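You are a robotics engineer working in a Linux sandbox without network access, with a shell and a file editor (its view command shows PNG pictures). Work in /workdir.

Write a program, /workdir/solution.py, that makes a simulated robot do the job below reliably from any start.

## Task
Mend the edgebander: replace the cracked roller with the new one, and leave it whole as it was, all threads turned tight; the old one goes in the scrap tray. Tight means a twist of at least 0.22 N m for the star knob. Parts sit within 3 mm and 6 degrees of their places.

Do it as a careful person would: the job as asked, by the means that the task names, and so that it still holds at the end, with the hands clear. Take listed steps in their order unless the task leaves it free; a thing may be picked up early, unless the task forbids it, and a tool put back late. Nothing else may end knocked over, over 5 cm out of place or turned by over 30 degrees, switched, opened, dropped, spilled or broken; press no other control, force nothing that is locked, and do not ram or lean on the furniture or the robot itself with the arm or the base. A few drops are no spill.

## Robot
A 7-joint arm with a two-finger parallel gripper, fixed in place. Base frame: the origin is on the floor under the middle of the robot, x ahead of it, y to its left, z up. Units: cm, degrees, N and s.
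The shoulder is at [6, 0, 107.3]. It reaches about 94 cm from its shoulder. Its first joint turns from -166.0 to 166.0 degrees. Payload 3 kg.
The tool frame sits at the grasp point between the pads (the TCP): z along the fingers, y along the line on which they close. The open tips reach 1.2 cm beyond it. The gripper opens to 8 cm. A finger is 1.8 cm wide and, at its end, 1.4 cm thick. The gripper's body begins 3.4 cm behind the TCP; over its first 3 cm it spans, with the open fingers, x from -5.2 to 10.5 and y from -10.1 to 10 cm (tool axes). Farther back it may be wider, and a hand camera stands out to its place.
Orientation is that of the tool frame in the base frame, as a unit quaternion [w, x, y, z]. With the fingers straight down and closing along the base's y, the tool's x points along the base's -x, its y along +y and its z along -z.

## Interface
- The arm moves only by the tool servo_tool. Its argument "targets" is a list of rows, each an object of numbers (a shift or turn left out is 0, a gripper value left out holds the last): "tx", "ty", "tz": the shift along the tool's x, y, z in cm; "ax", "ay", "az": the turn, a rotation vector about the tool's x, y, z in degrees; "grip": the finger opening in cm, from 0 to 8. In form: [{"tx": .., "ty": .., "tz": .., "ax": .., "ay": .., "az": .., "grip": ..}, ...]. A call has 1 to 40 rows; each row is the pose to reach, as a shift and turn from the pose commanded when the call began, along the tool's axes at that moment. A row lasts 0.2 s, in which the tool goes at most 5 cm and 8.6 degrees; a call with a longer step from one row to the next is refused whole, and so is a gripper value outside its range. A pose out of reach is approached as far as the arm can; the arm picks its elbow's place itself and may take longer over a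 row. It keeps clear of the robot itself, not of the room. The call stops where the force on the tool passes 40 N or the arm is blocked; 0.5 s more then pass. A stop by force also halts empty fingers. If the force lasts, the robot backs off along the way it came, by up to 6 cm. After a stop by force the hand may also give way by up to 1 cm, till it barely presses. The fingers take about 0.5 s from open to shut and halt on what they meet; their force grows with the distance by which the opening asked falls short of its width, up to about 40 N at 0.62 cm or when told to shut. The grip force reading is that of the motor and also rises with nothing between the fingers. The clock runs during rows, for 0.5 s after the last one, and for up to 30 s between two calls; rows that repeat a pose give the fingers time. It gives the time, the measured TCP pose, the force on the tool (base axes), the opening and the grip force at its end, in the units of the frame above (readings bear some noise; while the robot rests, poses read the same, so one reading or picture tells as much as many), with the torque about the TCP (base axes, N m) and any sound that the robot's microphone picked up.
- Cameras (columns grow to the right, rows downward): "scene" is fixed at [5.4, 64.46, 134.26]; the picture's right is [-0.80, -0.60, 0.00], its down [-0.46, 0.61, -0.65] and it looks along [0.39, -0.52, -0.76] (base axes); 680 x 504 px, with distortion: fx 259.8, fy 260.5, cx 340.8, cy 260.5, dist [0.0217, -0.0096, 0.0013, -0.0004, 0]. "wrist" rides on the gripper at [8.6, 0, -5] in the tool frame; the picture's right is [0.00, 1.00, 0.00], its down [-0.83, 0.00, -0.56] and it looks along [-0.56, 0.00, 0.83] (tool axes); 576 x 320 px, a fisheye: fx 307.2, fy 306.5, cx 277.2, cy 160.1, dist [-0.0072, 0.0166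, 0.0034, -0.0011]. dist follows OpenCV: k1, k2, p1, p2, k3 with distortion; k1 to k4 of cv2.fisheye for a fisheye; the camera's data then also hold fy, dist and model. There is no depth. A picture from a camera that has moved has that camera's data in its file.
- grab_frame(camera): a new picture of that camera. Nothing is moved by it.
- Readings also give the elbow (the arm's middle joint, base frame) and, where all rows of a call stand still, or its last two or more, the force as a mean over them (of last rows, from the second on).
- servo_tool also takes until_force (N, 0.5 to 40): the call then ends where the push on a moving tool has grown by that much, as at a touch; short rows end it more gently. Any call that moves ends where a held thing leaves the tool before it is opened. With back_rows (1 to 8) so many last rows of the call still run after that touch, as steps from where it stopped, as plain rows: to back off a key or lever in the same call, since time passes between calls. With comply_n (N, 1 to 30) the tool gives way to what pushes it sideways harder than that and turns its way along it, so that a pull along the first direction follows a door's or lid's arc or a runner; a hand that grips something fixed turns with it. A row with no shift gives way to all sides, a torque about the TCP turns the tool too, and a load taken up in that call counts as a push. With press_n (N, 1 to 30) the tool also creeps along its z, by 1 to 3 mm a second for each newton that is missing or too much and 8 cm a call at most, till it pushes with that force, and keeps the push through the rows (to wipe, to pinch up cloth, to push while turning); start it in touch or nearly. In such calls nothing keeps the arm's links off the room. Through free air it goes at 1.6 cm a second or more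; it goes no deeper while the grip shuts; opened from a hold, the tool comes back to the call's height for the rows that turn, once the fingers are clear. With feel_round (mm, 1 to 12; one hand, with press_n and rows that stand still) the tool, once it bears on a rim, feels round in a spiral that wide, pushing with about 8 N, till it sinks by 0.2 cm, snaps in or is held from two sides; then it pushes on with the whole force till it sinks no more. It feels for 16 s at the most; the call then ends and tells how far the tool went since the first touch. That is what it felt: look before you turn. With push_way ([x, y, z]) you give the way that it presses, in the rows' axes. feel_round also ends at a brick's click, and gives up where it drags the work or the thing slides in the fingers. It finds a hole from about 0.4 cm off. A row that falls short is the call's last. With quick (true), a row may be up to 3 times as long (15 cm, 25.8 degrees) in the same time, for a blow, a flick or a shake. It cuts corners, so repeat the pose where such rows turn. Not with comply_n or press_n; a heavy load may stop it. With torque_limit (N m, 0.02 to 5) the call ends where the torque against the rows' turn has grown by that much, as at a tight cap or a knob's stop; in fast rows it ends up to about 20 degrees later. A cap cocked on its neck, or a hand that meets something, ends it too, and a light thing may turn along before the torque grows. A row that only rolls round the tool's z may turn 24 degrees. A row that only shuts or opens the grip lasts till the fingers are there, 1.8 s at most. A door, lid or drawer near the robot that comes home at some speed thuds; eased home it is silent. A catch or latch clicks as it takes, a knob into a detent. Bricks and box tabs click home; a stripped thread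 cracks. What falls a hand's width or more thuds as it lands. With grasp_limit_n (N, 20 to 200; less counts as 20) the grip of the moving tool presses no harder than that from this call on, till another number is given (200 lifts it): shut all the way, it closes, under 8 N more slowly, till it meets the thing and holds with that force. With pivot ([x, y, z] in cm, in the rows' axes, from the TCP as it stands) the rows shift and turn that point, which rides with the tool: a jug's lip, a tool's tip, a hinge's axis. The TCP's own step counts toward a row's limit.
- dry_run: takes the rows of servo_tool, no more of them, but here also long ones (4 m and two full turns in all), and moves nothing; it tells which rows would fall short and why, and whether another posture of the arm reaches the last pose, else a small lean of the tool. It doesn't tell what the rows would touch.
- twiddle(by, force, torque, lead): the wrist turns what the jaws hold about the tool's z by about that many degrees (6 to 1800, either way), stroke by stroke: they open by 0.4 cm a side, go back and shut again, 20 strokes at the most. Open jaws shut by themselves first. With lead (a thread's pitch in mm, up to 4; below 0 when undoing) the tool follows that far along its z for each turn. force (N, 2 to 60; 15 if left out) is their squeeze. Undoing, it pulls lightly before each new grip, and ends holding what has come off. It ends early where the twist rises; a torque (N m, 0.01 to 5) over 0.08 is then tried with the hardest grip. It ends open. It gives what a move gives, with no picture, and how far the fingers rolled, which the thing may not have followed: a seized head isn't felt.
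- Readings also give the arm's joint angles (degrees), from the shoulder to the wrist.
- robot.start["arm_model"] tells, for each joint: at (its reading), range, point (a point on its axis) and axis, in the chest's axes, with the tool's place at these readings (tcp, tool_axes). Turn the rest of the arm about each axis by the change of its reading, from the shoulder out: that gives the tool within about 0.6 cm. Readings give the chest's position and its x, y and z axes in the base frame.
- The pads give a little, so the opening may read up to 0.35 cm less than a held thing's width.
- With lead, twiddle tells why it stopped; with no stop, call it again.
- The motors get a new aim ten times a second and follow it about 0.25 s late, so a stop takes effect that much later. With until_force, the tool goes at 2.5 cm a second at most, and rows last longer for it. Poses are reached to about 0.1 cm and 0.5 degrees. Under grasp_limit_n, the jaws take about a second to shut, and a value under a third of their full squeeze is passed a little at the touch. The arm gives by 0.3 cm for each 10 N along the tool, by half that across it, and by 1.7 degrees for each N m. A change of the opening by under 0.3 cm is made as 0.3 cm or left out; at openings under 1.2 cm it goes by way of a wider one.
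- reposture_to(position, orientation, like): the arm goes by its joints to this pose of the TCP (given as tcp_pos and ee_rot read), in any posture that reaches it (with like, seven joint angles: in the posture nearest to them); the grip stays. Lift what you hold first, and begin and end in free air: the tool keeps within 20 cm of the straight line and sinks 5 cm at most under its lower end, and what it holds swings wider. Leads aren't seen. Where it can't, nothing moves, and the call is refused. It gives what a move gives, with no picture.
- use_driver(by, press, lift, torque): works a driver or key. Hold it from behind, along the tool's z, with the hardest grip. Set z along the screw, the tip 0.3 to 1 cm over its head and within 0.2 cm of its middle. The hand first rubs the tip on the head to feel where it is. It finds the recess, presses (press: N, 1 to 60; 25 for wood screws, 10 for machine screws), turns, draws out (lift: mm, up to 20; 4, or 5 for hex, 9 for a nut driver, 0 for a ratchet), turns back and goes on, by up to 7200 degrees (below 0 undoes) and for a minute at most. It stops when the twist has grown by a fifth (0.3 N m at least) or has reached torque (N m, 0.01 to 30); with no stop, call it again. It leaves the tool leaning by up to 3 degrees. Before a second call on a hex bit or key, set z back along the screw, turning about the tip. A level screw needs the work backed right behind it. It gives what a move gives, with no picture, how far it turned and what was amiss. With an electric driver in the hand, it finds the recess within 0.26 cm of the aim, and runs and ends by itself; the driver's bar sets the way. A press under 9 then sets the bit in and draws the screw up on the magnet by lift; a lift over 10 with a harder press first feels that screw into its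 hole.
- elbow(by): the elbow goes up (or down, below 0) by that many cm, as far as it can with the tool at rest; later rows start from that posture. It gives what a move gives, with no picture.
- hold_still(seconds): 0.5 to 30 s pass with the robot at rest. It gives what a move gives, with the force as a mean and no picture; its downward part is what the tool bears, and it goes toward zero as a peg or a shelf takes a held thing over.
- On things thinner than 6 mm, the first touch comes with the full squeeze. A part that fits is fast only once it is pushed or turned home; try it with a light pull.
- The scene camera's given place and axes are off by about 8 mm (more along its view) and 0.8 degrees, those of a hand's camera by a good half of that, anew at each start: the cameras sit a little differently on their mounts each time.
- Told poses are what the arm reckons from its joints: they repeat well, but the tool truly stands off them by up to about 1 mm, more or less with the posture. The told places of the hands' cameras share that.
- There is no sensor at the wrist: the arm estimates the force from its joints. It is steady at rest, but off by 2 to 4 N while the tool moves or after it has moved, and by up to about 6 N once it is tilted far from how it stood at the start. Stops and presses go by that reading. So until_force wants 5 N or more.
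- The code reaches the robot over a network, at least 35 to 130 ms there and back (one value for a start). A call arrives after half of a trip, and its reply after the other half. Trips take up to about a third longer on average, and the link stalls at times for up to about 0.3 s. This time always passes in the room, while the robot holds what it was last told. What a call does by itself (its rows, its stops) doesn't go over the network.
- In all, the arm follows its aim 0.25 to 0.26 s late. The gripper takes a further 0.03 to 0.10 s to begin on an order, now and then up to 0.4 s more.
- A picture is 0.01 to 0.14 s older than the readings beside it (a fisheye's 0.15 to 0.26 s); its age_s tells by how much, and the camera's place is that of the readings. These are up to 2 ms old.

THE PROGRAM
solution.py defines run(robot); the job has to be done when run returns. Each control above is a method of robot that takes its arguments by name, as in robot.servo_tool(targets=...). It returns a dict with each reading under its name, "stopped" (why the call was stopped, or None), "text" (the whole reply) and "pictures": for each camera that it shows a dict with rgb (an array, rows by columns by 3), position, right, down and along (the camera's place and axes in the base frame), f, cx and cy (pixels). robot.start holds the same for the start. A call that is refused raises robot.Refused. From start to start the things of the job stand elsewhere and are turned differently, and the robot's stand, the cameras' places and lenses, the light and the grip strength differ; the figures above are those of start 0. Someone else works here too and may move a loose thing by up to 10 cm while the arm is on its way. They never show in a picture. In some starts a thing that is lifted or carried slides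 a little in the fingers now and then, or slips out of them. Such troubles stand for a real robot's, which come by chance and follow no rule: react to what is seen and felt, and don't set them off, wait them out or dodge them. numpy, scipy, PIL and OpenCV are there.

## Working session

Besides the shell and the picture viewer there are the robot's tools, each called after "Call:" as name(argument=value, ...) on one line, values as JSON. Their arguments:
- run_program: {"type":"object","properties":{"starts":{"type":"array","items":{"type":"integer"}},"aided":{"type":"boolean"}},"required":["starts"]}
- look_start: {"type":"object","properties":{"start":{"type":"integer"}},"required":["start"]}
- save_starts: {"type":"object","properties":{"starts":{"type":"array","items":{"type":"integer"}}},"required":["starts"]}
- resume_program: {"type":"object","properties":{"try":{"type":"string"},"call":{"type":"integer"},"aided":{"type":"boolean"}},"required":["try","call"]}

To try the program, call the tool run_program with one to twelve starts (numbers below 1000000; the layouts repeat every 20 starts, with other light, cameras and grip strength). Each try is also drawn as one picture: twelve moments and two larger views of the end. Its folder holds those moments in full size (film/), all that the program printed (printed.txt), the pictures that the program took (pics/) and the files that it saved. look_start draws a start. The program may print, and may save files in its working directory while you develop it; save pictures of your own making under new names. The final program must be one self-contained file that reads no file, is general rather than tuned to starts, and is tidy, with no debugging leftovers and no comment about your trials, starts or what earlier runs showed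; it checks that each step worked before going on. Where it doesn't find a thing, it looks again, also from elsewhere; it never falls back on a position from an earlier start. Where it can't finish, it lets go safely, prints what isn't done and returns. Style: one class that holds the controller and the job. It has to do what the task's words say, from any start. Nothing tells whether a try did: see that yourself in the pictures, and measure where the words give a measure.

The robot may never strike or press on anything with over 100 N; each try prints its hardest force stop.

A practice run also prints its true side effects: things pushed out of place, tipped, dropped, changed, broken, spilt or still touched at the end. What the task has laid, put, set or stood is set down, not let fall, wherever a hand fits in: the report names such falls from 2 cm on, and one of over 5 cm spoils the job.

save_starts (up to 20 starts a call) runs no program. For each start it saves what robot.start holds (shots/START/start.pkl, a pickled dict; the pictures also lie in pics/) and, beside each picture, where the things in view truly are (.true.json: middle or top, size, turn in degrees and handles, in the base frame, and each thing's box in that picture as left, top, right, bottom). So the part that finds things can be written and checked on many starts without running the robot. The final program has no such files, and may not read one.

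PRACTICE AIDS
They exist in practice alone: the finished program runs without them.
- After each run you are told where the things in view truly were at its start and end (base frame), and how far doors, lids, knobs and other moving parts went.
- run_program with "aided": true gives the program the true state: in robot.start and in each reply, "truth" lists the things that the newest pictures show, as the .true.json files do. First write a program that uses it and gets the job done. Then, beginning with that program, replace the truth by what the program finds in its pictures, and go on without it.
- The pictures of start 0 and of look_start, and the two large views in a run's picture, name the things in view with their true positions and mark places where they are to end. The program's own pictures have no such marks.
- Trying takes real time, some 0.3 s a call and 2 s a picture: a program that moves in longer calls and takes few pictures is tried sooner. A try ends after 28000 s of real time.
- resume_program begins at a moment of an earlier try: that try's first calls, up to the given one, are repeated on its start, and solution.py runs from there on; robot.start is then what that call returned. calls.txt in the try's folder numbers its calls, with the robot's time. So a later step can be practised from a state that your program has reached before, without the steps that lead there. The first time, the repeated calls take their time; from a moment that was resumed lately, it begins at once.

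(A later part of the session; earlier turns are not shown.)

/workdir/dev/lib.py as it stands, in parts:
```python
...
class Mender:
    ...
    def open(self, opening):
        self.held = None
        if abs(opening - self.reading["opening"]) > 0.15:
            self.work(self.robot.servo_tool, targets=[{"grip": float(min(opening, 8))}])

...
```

```bash
cd /workdir && sed -n 900,1297p solution.py
```

```text
    def still_there(self, name, view, enough):
        """Measure a thing where it is thought to be; True if it has not moved."""
        match, place = self.measure(name, [view], self.places[name])
        there = match > enough and apart(place, self.places[name]) < 0.6
        if there:
            self.places[name] = place
        return there

    def inspect(self, name, rough):
        """Look from two sides at a place where a thing may be; True if it is there or close by."""
        for _ in range(3):
            if not self.recognise(name, [self.look_over(rough, aside) for aside in (-4, 4)], rough):
                return False
            if apart(rough, self.places[name]) < 5:
                return True
            rough = self.places[name]
        return False

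    def find(self, name):
        """Look for a thing where it was last, then from the lookouts; gives its pose."""
        if name in self.places:
            if self.still_there(name, self.look_over(self.places[name]), 0.5 if name == TRAY else 0.75):
                return self.places[name]
            if self.inspect(name, self.places.pop(name)):
                return self.places[name]
        tried = []
        for lookout in LOOKOUTS:
            for rough in self.guess(name, self.look_from(*lookout))[:3] + self.guess(name, self.look("scene"))[:2]:
                if all(apart(rough, other) > 3 for other in tried):
                    tried.append(rough)
                    if self.inspect(name, rough):
                        return self.places[name]
        self.places.pop(name, None)
        raise Setback(f"the {name} is nowhere to be seen")

    def measure_hold(self, view):
        """See how the held thing sits in the fingers; it mostly slides along them."""
        thing = THINGS[self.held]
        place, _, match = fit_outlines([view], self.held_place, [(np.eye(4), thing.shapes, thing.colour, [])],
                                       [0.02, 0.1, 0.4, 0, 0, 2 if thing.period else 0], (24, 14, 8, 4, 3), self.tool)
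        if match < 0.45:
            raise Setback(f"the {self.held} sits askew in the fingers")
        self.hold = inverse(self.tool) @ place

    # ------------------------------------------------------------ handling

    def grasps(self, name, place):
        """Ways to take a thing with the jaws closing level, as (cost, pose of the tool)."""
        thing, axis, front = THINGS[name], place[:3, 2], yaw_of(self.machine)
        lying = name != BAR and abs(axis[2]) < 0.99
        for extra, shift in enumerate(pinches(place) if on_a_slant(name, place) else []):
            yield from ((cost + extra, tool) for cost, tool in self.grasps(name, pose(shift) @ righted(place)))
        offsets = (0, -2, 2, -2.6, 2.6, -3.2, 3.2, -4, 4) if name == BAR else (0,)
        if on_end(name, place):
            yaws = [(heading_of(place) + turn, 0) for turn in (0, 180)]
            offsets = [offset for offset in offsets if offset * place[2, 0] > 0]
        elif name == BAR:
            yaws = [(yaw_of(place) + turn, 0) for turn in (0, 180)]
        elif lying:
            turns = (0, 90, 180, 270) if name == OLD and abs(axis[2]) < 0.3 else (0, 180)
            yaws = [(np.degrees(np.arctan2(axis[1], axis[0])) + turn, 0) for turn in turns]
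        elif name == KNOB:
            yaws = [(yaw_of(place) + turn, 0.0 if turn % 60 else 0.25) for turn in range(0, 360, 30)]
            yaws += [(front + turn, 1.0) for turn in range(0, 360, 90)]
        else:
            yaws = [(front + turn, 0) for turn in range(0, 360, 15)]
        for (yaw, cost), pitch, offset in product(yaws, (0, -15, 15, -22, 22, -30, 30, 40, 50), offsets):
            tool = level(*carry(place, (offset, 0, 0)), yaw) @ pitched(pitch) @ DOWN
            if axial(inverse(tool) @ place):
                tool[2, 3] += 1.9
            elif lying:
                tool[:3, 3] += 0.3 * UP + axis * (0.25 if name == KNOB else -1.4 * tool[:3, 2] @ axis)
            else:
                tool[2, 3] += thing.grip * axis[2] ** 2 - 0.7 * abs(place[2, 1]) + min(abs(pitch), 30) / 120
            askew = lean_of(name, inverse(tool @ DOWN) @ place) + 8 * abs(offset)
            to_rear = max(-tool[:3, 2] @ self.machine[:3, 0], 0)
            failures = sum(apart(tool, other) < 1 and np.linalg.norm(turn_of(inverse(other) @ tool)) < 10
                           for other in self.failed_grasps)
            cost += abs(wrap(yaw - front)) / 300 + askew / 30 + 0.3 * (askew > 3) + to_rear + failures
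            yield cost, tool
            if not axial(inverse(tool) @ place):
                yield cost + 2, raised(tool, 0.35)      # a shallow grip, for where nothing else fits

    def plan_grasp(self, name, place):
        """The grasp that suits best and leaves the hand room: its worth, the tool in the thing's frame, the opening."""
        best = (-np.inf, None, None)
        for cost, tool in sorted(self.grasps(name, place), key=lambda grasp: grasp[0]):
            width = width_in(name, inverse(tool) @ place)
            for spare in (2.0, 1.0):
                if 0.5 - cost > best[0]:
                    room = min(self.room(raised(tool, 0.3), width + gap, name) for gap in (spare, 0))
                    worth = min(room, 0.5) - cost - (2 - spare) / 10
                    if room > 0.2 and worth > best[0] and self.reaches(tool):
                        best = (worth, inverse(place) @ tool, width + spare)
        return best

    def draw_clear(self, name):
        """Draw a thing that the fingers cannot get round towards the open, with their shut tips on its top."""
        shapes, place, solids = THINGS[name].shapes, self.places[name], self.solids(name)
        heights = carry(place, rim_points(shapes))[:, 2]
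        foot, top = (np.append(place[:2, 3], z) for z in (heights.min(), heights.max()))

        def promise(shift):
            free = min(clearance(raised(pose(share * shift) @ place, 0.4), shapes, solids) for share in (0.5, 1))
            borne = distance_to(solids, foot + 1.3 * shift) < 0.4
            worth = self.plan_grasp(name, pose(shift) @ place)[0] if free > 0.1 else -np.inf
            repeats = sum(np.linalg.norm(foot + shift - aim) < 0.8 for aim in self.drags)
            return max(worth, -6) + 5 * min(free, 0.2) + 2 * borne - 2 * repeats - shift @ self.machine[:3, 0] / 10

        def suits(shift, tool):
            return all(self.room(pose(share * shift) @ tool, 0, name) > 0.2 for share in (0, 1)) and self.reaches(tool)

        front = yaw_of(self.machine)
        shifts = [level(yaw=front + turn)[:3, 0] * way for turn in range(0, 360, 45) for way in (1.8, 3.5)]
        ends = [(-2.8, 0), (2.8, 0), *product((-3.5, 3.5), (-1.1, 1.1))] if name == BAR else []
        spots = [top + place[:3, :2] @ offset for offset in [(0, 0), *ends]]
        tools = [level(*spot, front + turn) @ pitched(pitch) @ DOWN @ level(z=-TIP)
                 for spot in spots for pitch in (0, 15, -15, 24, 34, 45) for turn in (0, 30, -30, 60, -60, 90, -90)]
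        ways = product(sorted(shifts, key=promise, reverse=True)[:4], tools)
        shift, tool = next((way for way in ways if suits(*way)), (None, None))
        if tool is None:
            raise Setback(f"the fingers have no room at the {name}")
        self.drags.append(foot + shift)
        self.travel(raised(tool, 1.5), 0.0)
        if self.feel(-3):
            self.move(pose(shift) @ self.tool, 1.5, press_n=8, push_way=(-self.tool[2, :3]).tolist())
        self.go(raised(self.tool, 3), 5)

    def make_room(self, name):
        """Park a loose part that keeps the fingers from a thing; if there is none, draw the thing clear."""
        for other, place in list(self.places.items()):
            if other not in (name, TRAY) and self.spindle_lift(other, place) is None and not self.in_tray(place[:3, 3]):
                del self.places[other]
                in_the_way = self.plan_grasp(name, self.places[name])[1] is not None
                self.places[other] = place
                if in_the_way and self.plan_grasp(other, place)[1] is not None:
                    self.pick(other)
                    return self.park()
        self.draw_clear(name)

    def turn_knob(self, by, torque):
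        """Turn the knob on its thread with the fingers around it; gives the robot's report."""
        if self.held:
            self.places[KNOB], self.held = self.held_place, None
        self.shut(KNOB)
        self.work(self.robot.twiddle, by=by, lead=float(np.sign(by) * THREAD_PITCH_MM), torque=torque)
        return self.reading["text"]

    def take_knob(self):
        """Grip the knob again after turning it."""
        self.shut(KNOB)
        self.held = KNOB
        del self.places[KNOB]

    def knob_is_fast(self):
        """Try the gripped knob with a light pull; if it is loose, it comes along."""
        gripped = self.tool
        fast = self.feel(0.7, 7)
        if fast:
            self.go(gripped, 1.0)
        return fast

    def grip(self, name, grasp, opening):
        """Go down to a thing, looking at it on the way, and close the jaws on it."""
        loose = self.spindle_lift(name, self.places[name]) is None
        self.failed_grasps.append(self.places[name] @ grasp)
        self.travel(raised(self.places[name] @ grasp, 5.5), opening)
        for height, speed in ((2.5, 2.5), (0, 1.5)):
            if not self.still_there(name, self.look(), 0.4) and loose:
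                raise Setback(f"the {name} is no longer where it was")
            self.go(raised(self.places[name] @ grasp, height), speed, until_force=8)
        self.settle(self.places[name] @ grasp)
        self.shut(name)
        self.failed_grasps.pop()
        self.held, self.hold = name, inverse(self.tool) @ self.places.pop(name)
        self.hold[1, 3] = 0
        if name != KNOB and tilt_of(DOWN @ self.hold) > 90:
            self.hold = self.hold @ pose(turn=(180, 0, 0))

    def pick(self, name):
        """Find a thing, take it, unscrew it if need be and lift it free."""
        lift = self.spindle_lift(name, self.find(name))
        _, grasp, opening = self.plan_grasp(name, self.places[name])
        if grasp is None:
            self.make_room(name)
            raise Setback(f"the {name} lay too close to something")
        self.grip(name, grasp, opening)
        if name == KNOB and lift is not None and (lift < 0.3 or self.knob_is_fast()):
            if not any("come off" in self.turn_knob(-1080, UNDOING_NM) for _ in range(6)):
                raise Setback("the star knob does not come off")
            self.take_knob()
        way = 1.0 if lift is None else entry_of(name) + 1.0 - self.spindle_height()
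        if not self.move(raised(self.tool, way), 2.5, until_force=15):
            self.release()
            raise Setback(f"the {name} is stuck")

    def spindle_height(self):
        """How far the held part is above its seat."""
        return self.held_place[2, 3] - self.machine[2, 3] - THINGS[self.held].seat[2, 3]

    def pick_square(self, name):
        """Pick a part so that it hangs square in the upright hand, standing it up first if need be."""
        for _ in range(5):
            self.pick(name)
            upright = lean_of(name, DOWN @ self.hold) < 3 and abs(self.hold[0, 3]) < 1
            if upright or (name == OLD and axial(self.hold)):
                return
            self.park()
        raise Setback(f"the {name} does not stand up")

    def release(self):
        """Open the jaws a little and draw back upwards."""
        self.places[self.held] = self.held_place
        self.open(self.reading["opening"] + 1.2)
        self.go(raised(self.tool, 3), 5)

    def set_down(self, place):
        """Lower the held thing onto its place, let go of it and draw back."""
        name = self.held
        self.travel(raised(place, 1.5) @ inverse(self.hold))
        if not any(self.feel(-2.3) for _ in range(2)):
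            raise Setback(f"the {name} found nothing to stand on")
        self.release()
        self.places[name][2, 3] = place[2, 3]
        if lean_of(name, place) < 25:
            self.places[name] = plumbed(self.places[name])

    def set_down_here(self):
        if any(self.feel(-6, speed=1.0) for _ in range(4)):
            self.release()

    def park(self):
        """Set the held thing down on the plate, as upright as it goes, where it and the hand have most room."""
        thing, solids = THINGS[self.held], self.solids()
        axis = DOWN[:3, :3] @ self.hold[:3, 1 if axial(self.hold) else 2]
        upright = wrap(-np.degrees(np.arctan2(axis[0], axis[2])) - 10, 360 if self.held == KNOB else 180) + 10
        pitches = {float(np.clip(upright, -limit, limit)) for limit in (15, 30, 40, 50)}
        rolls = (-25, 25) if axial(self.hold) else (0,)     # a bar on its edge is set down leaning, to tip flat
        choices = []
        for pitch, roll in product(pitches, rolls):
            awkward = abs(pitch) > 20 or abs(self.hold[0, 3]) > 1
            for yaw in (0, 45, -45, 90, -90, 135) if awkward else (0, 20, -20):
                turned = level(yaw=yaw_of(self.machine) + yaw) @ pose(turn=(roll, 0, 0))
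                turned = turned @ pitched(pitch) @ DOWN @ self.hold
                turned[:3, 3] = 0
                lean = lean_of(self.held, turned)
                foot = thing.half if lean < 8 else -carry(turned, rim_points(thing.shapes))[:, 2].min()
                for x, y in PARKING:
                    place = pose(carry(self.machine, (x, y, foot))) @ turned
                    tool = place @ inverse(self.hold)
                    gap = min(self.room(raised(tool, 0.3), width_in(self.held, self.hold) + 1.4),
                              clearance(raised(place, 0.5), thing.shapes, solids))
                    alone = min(apart(place, other) for other in [self.machine, *self.places.values()])
                    to_rear = np.maximum(self.machine[:3, 0] @ np.column_stack([-tool[:3, 2], place[:3, 2]]), 0).sum()
                    worth = 10 * min(gap, 0.45) + min(alone, 9) / 10 - lean / 20 - abs(yaw) / 200 - 3 * to_rear
                    choices.append((worth, place))
        for _, place in sorted(choices, key=lambda choice: -choice[0]):
            if self.reaches(raised(place, -0.8) @ inverse(self.hold)):
                return self.set_down(place)
        raise Setback(f"there is no place for the {self.held}")

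    def facing(self, place):
        """A place for the held thing, turned as its shape allows to bring the camera to the machine's front."""
        turn = wrap(yaw_of(self.machine) - heading_of(place @ inverse(self.hold)))
        return spun(place, turn - (wrap(turn, 180) if self.held == BAR else 0))

    def feel_round(self):
        self.rows(np.zeros((2, 6)), press_n=10, feel_round=4)

    def thread_onto_spindle(self):
        """Bring the held part over the spindle, aim by a picture of both and get the stud into its hole."""
        entry = entry_of(self.held)
        seat = self.facing(self.machine @ THINGS[self.held].seat)
        self.travel(raised(seat, entry + 1.7) @ inverse(self.hold))
        view = self.look()
        self.measure_hold(view)
        machine, _, match = fit_outlines([view], self.machine, self.machine_outlines(),
                                         [0.1, 0.1, 0, 0, 0, 0], (6, 4, 3))
        if match > 0.4:
            seat = machine @ inverse(self.machine) @ seat
        self.settle(raised(seat, entry + 0.6) @ inverse(self.hold))
        if self.feel(-1.4, 7, 0.5) and self.spindle_height() > entry - 0.15:
            self.feel_round()

    # ------------------------------------------------------------ the steps

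    def take_off(self, name):
        """Take a part off the spindle and park it on the plate."""
        if name == BAR and self.plan_grasp(BAR, self.find(BAR))[1] is None:
            self.scrap_old_roller()     # a bar that has fallen beside the roller has more room without it
        self.pick(name)
        self.park()
        if self.spindle_lift(name, self.find(name)) is not None:
            raise Setback(f"the {name} is still on the spindle")

    def scrap_old_roller(self):
        """Set the cracked roller down in the tray, unless it is seen to be there."""
        for _ in range(3):
            self.find(TRAY)
            if self.in_tray(self.find(OLD)[:3, 3]) and self.places[OLD][2, 3] < self.places[TRAY][2, 3] + 1.7:
                return
            self.pick_square(OLD)
            middle = raised(self.places[TRAY], TRAY_FLOOR + THINGS[OLD].half)
            place = self.facing(middle @ DOWN @ pose(turn=turn_of(self.hold)))
            short_of_it = pose(10 * unit((self.held_place - place)[:3, 3] * (1, 1, 0))) @ raised(place, 3.6)
            self.travel(self.lifted_clear(short_of_it @ inverse(self.hold)))
            self.travel(raised(place, 3.6) @ inverse(self.hold))
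            if not self.still_there(TRAY, self.look(), 0.25):
                raise Setback("the scrap tray is no longer where it was")
            self.set_down(place)
        raise Setback("the cracked roller is not in the scrap tray")

    def seated(self, name):
        """Look whether a part is in its seat."""
        lift = self.spindle_lift(name, self.find(name))
        return lift is not None and abs(lift) < 0.3

    def fit(self, name):
        """Slide the roller or the bar down the spindle till it bears, unless it is seen to be there."""
        if self.seated(name):
            return
        self.pick_square(name)
        self.thread_onto_spindle()
        for _ in range(5):
            before = self.spindle_height()
            self.feel(-before - 0.3, 8, 1.0)
            if self.spindle_height() < 0.7:
                break
            if before - self.spindle_height() < 0.15:
                self.feel_round()
        else:
            raise Setback(f"the {name} does not go down the spindle")
        self.release()
        if not self.seated(name):
            raise Setback(f"the {name} is not in its seat")

    def fasten_knob(self):
        """Start the knob on its thread, try it with a pull and turn it tight."""
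        self.pick_square(KNOB)
        self.thread_onto_spindle()
        self.turn_knob(360, TIGHT_NM)
        self.take_knob()
        if not self.knob_is_fast():
            raise Setback("the star knob has not caught the thread")
        tight = any("rose to the torque" in self.turn_knob(1080, TIGHT_NM) for _ in range(5))
        self.places[KNOB] = self.machine @ THINGS[KNOB].seat
        if not (self.seated(KNOB) and tight):
            raise Setback("the star knob is not tight in its seat")

    def attempt(self, label, step, *arguments):
        """Run a step; True if it worked."""
        try:
            step(*arguments)
        except (Setback, self.robot.Refused, ValueError) as trouble:
            print(f"Setback in the step '{label}': {trouble}.")
            return False
        return True

    def draw_back(self):
        """Take the empty hand up, with the jaws wider if they catch on something."""
        clear = self.lifted_clear(raised(self.tool, 2))
        if not self.move(clear, 2.5, until_force=15):
            self.open(self.reading["opening"] + 1.5)
            self.go(clear, 2.5, until_force=15)

    def let_go(self):
        """Set down what is held, on the plate or else where it is, and take the empty hand up."""
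        for way_out in (self.park, self.set_down_here, self.release):
            if self.held:
                self.attempt("let go", way_out)
        self.attempt("draw back", self.draw_back)

    def mend(self):
        steps = [("find the edgebander", self.survey),
                 ("find the new roller", self.find, NEW),
                 ("find the scrap tray", self.find, TRAY),
                 ("take off the star knob", self.take_off, KNOB),
                 ("take off the bridge bar", self.take_off, BAR),
                 ("put the cracked roller in the scrap tray", self.scrap_old_roller),
                 ("fit the new roller", self.fit, NEW),
                 ("fit the bridge bar", self.fit, BAR),
                 ("screw the star knob tight", self.fasten_knob),
                 ("see that the cracked roller is still in the tray", self.scrap_old_roller)]
        for index, step in enumerate(steps):
            for _ in range(ATTEMPTS):
                if self.attempt(*step):
                    break
                self.let_go()
            else:
                print("Not done: " + "; ".join(label for label, *_ in steps[index:]) + ".")
                return
        self.let_go()
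        print("The edgebander is mended.")


def run(robot):
    Mender(robot).mend()
```

```bash
cd /workdir && python3 -c "
from PIL import Image
ims=[Image.open('runs/113_start525928/pics/%s_wrist.png'%n) for n in ('064','094','106','127','182','337')]
W,H=ims[0].size
o=Image.new('RGB',(2*W,3*H))
for i,m in enumerate(ims): o.paste(m,((i%2)*W,(i//2)*H))
o.save('/tmp/s525928.png')
"
```

```text
(no output)
```

View /tmp/s525928.png

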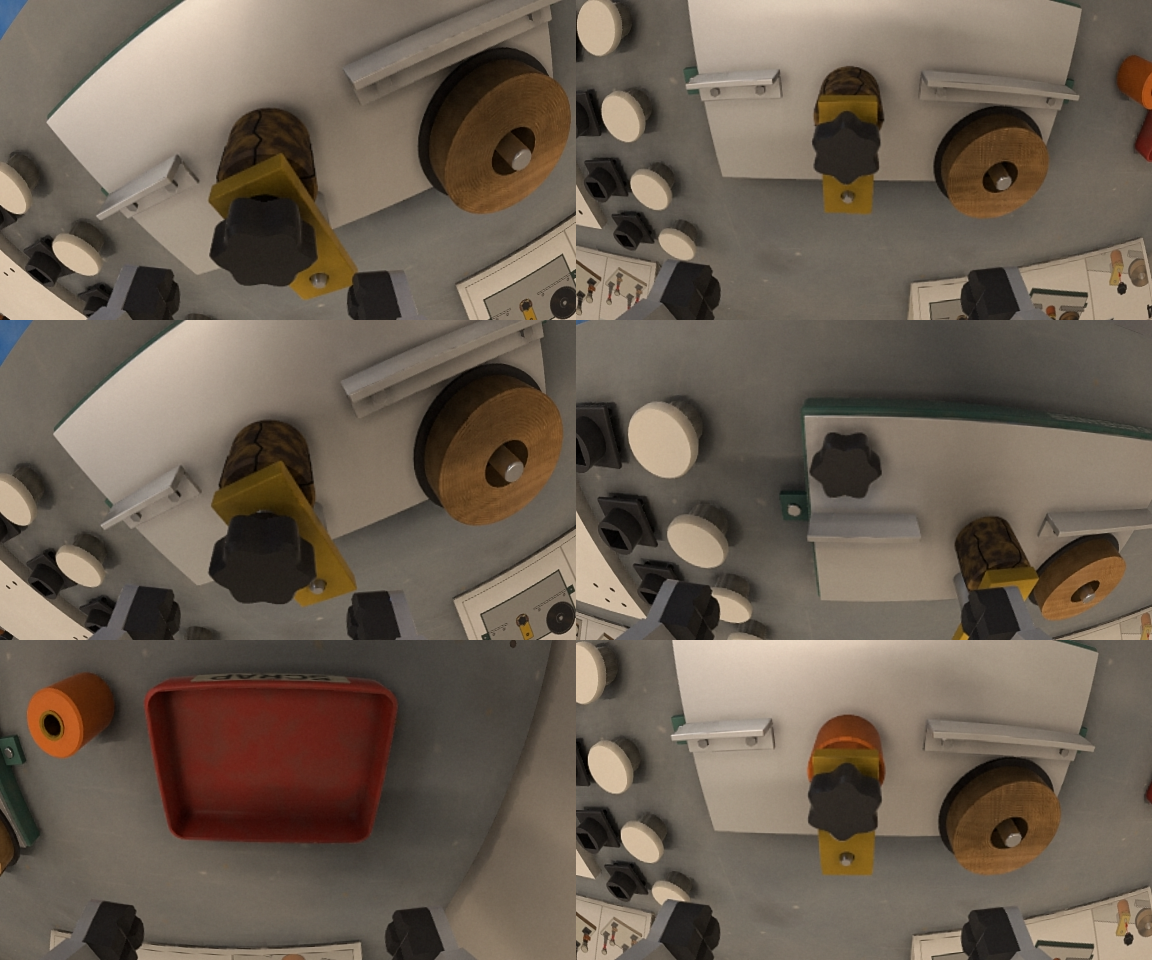

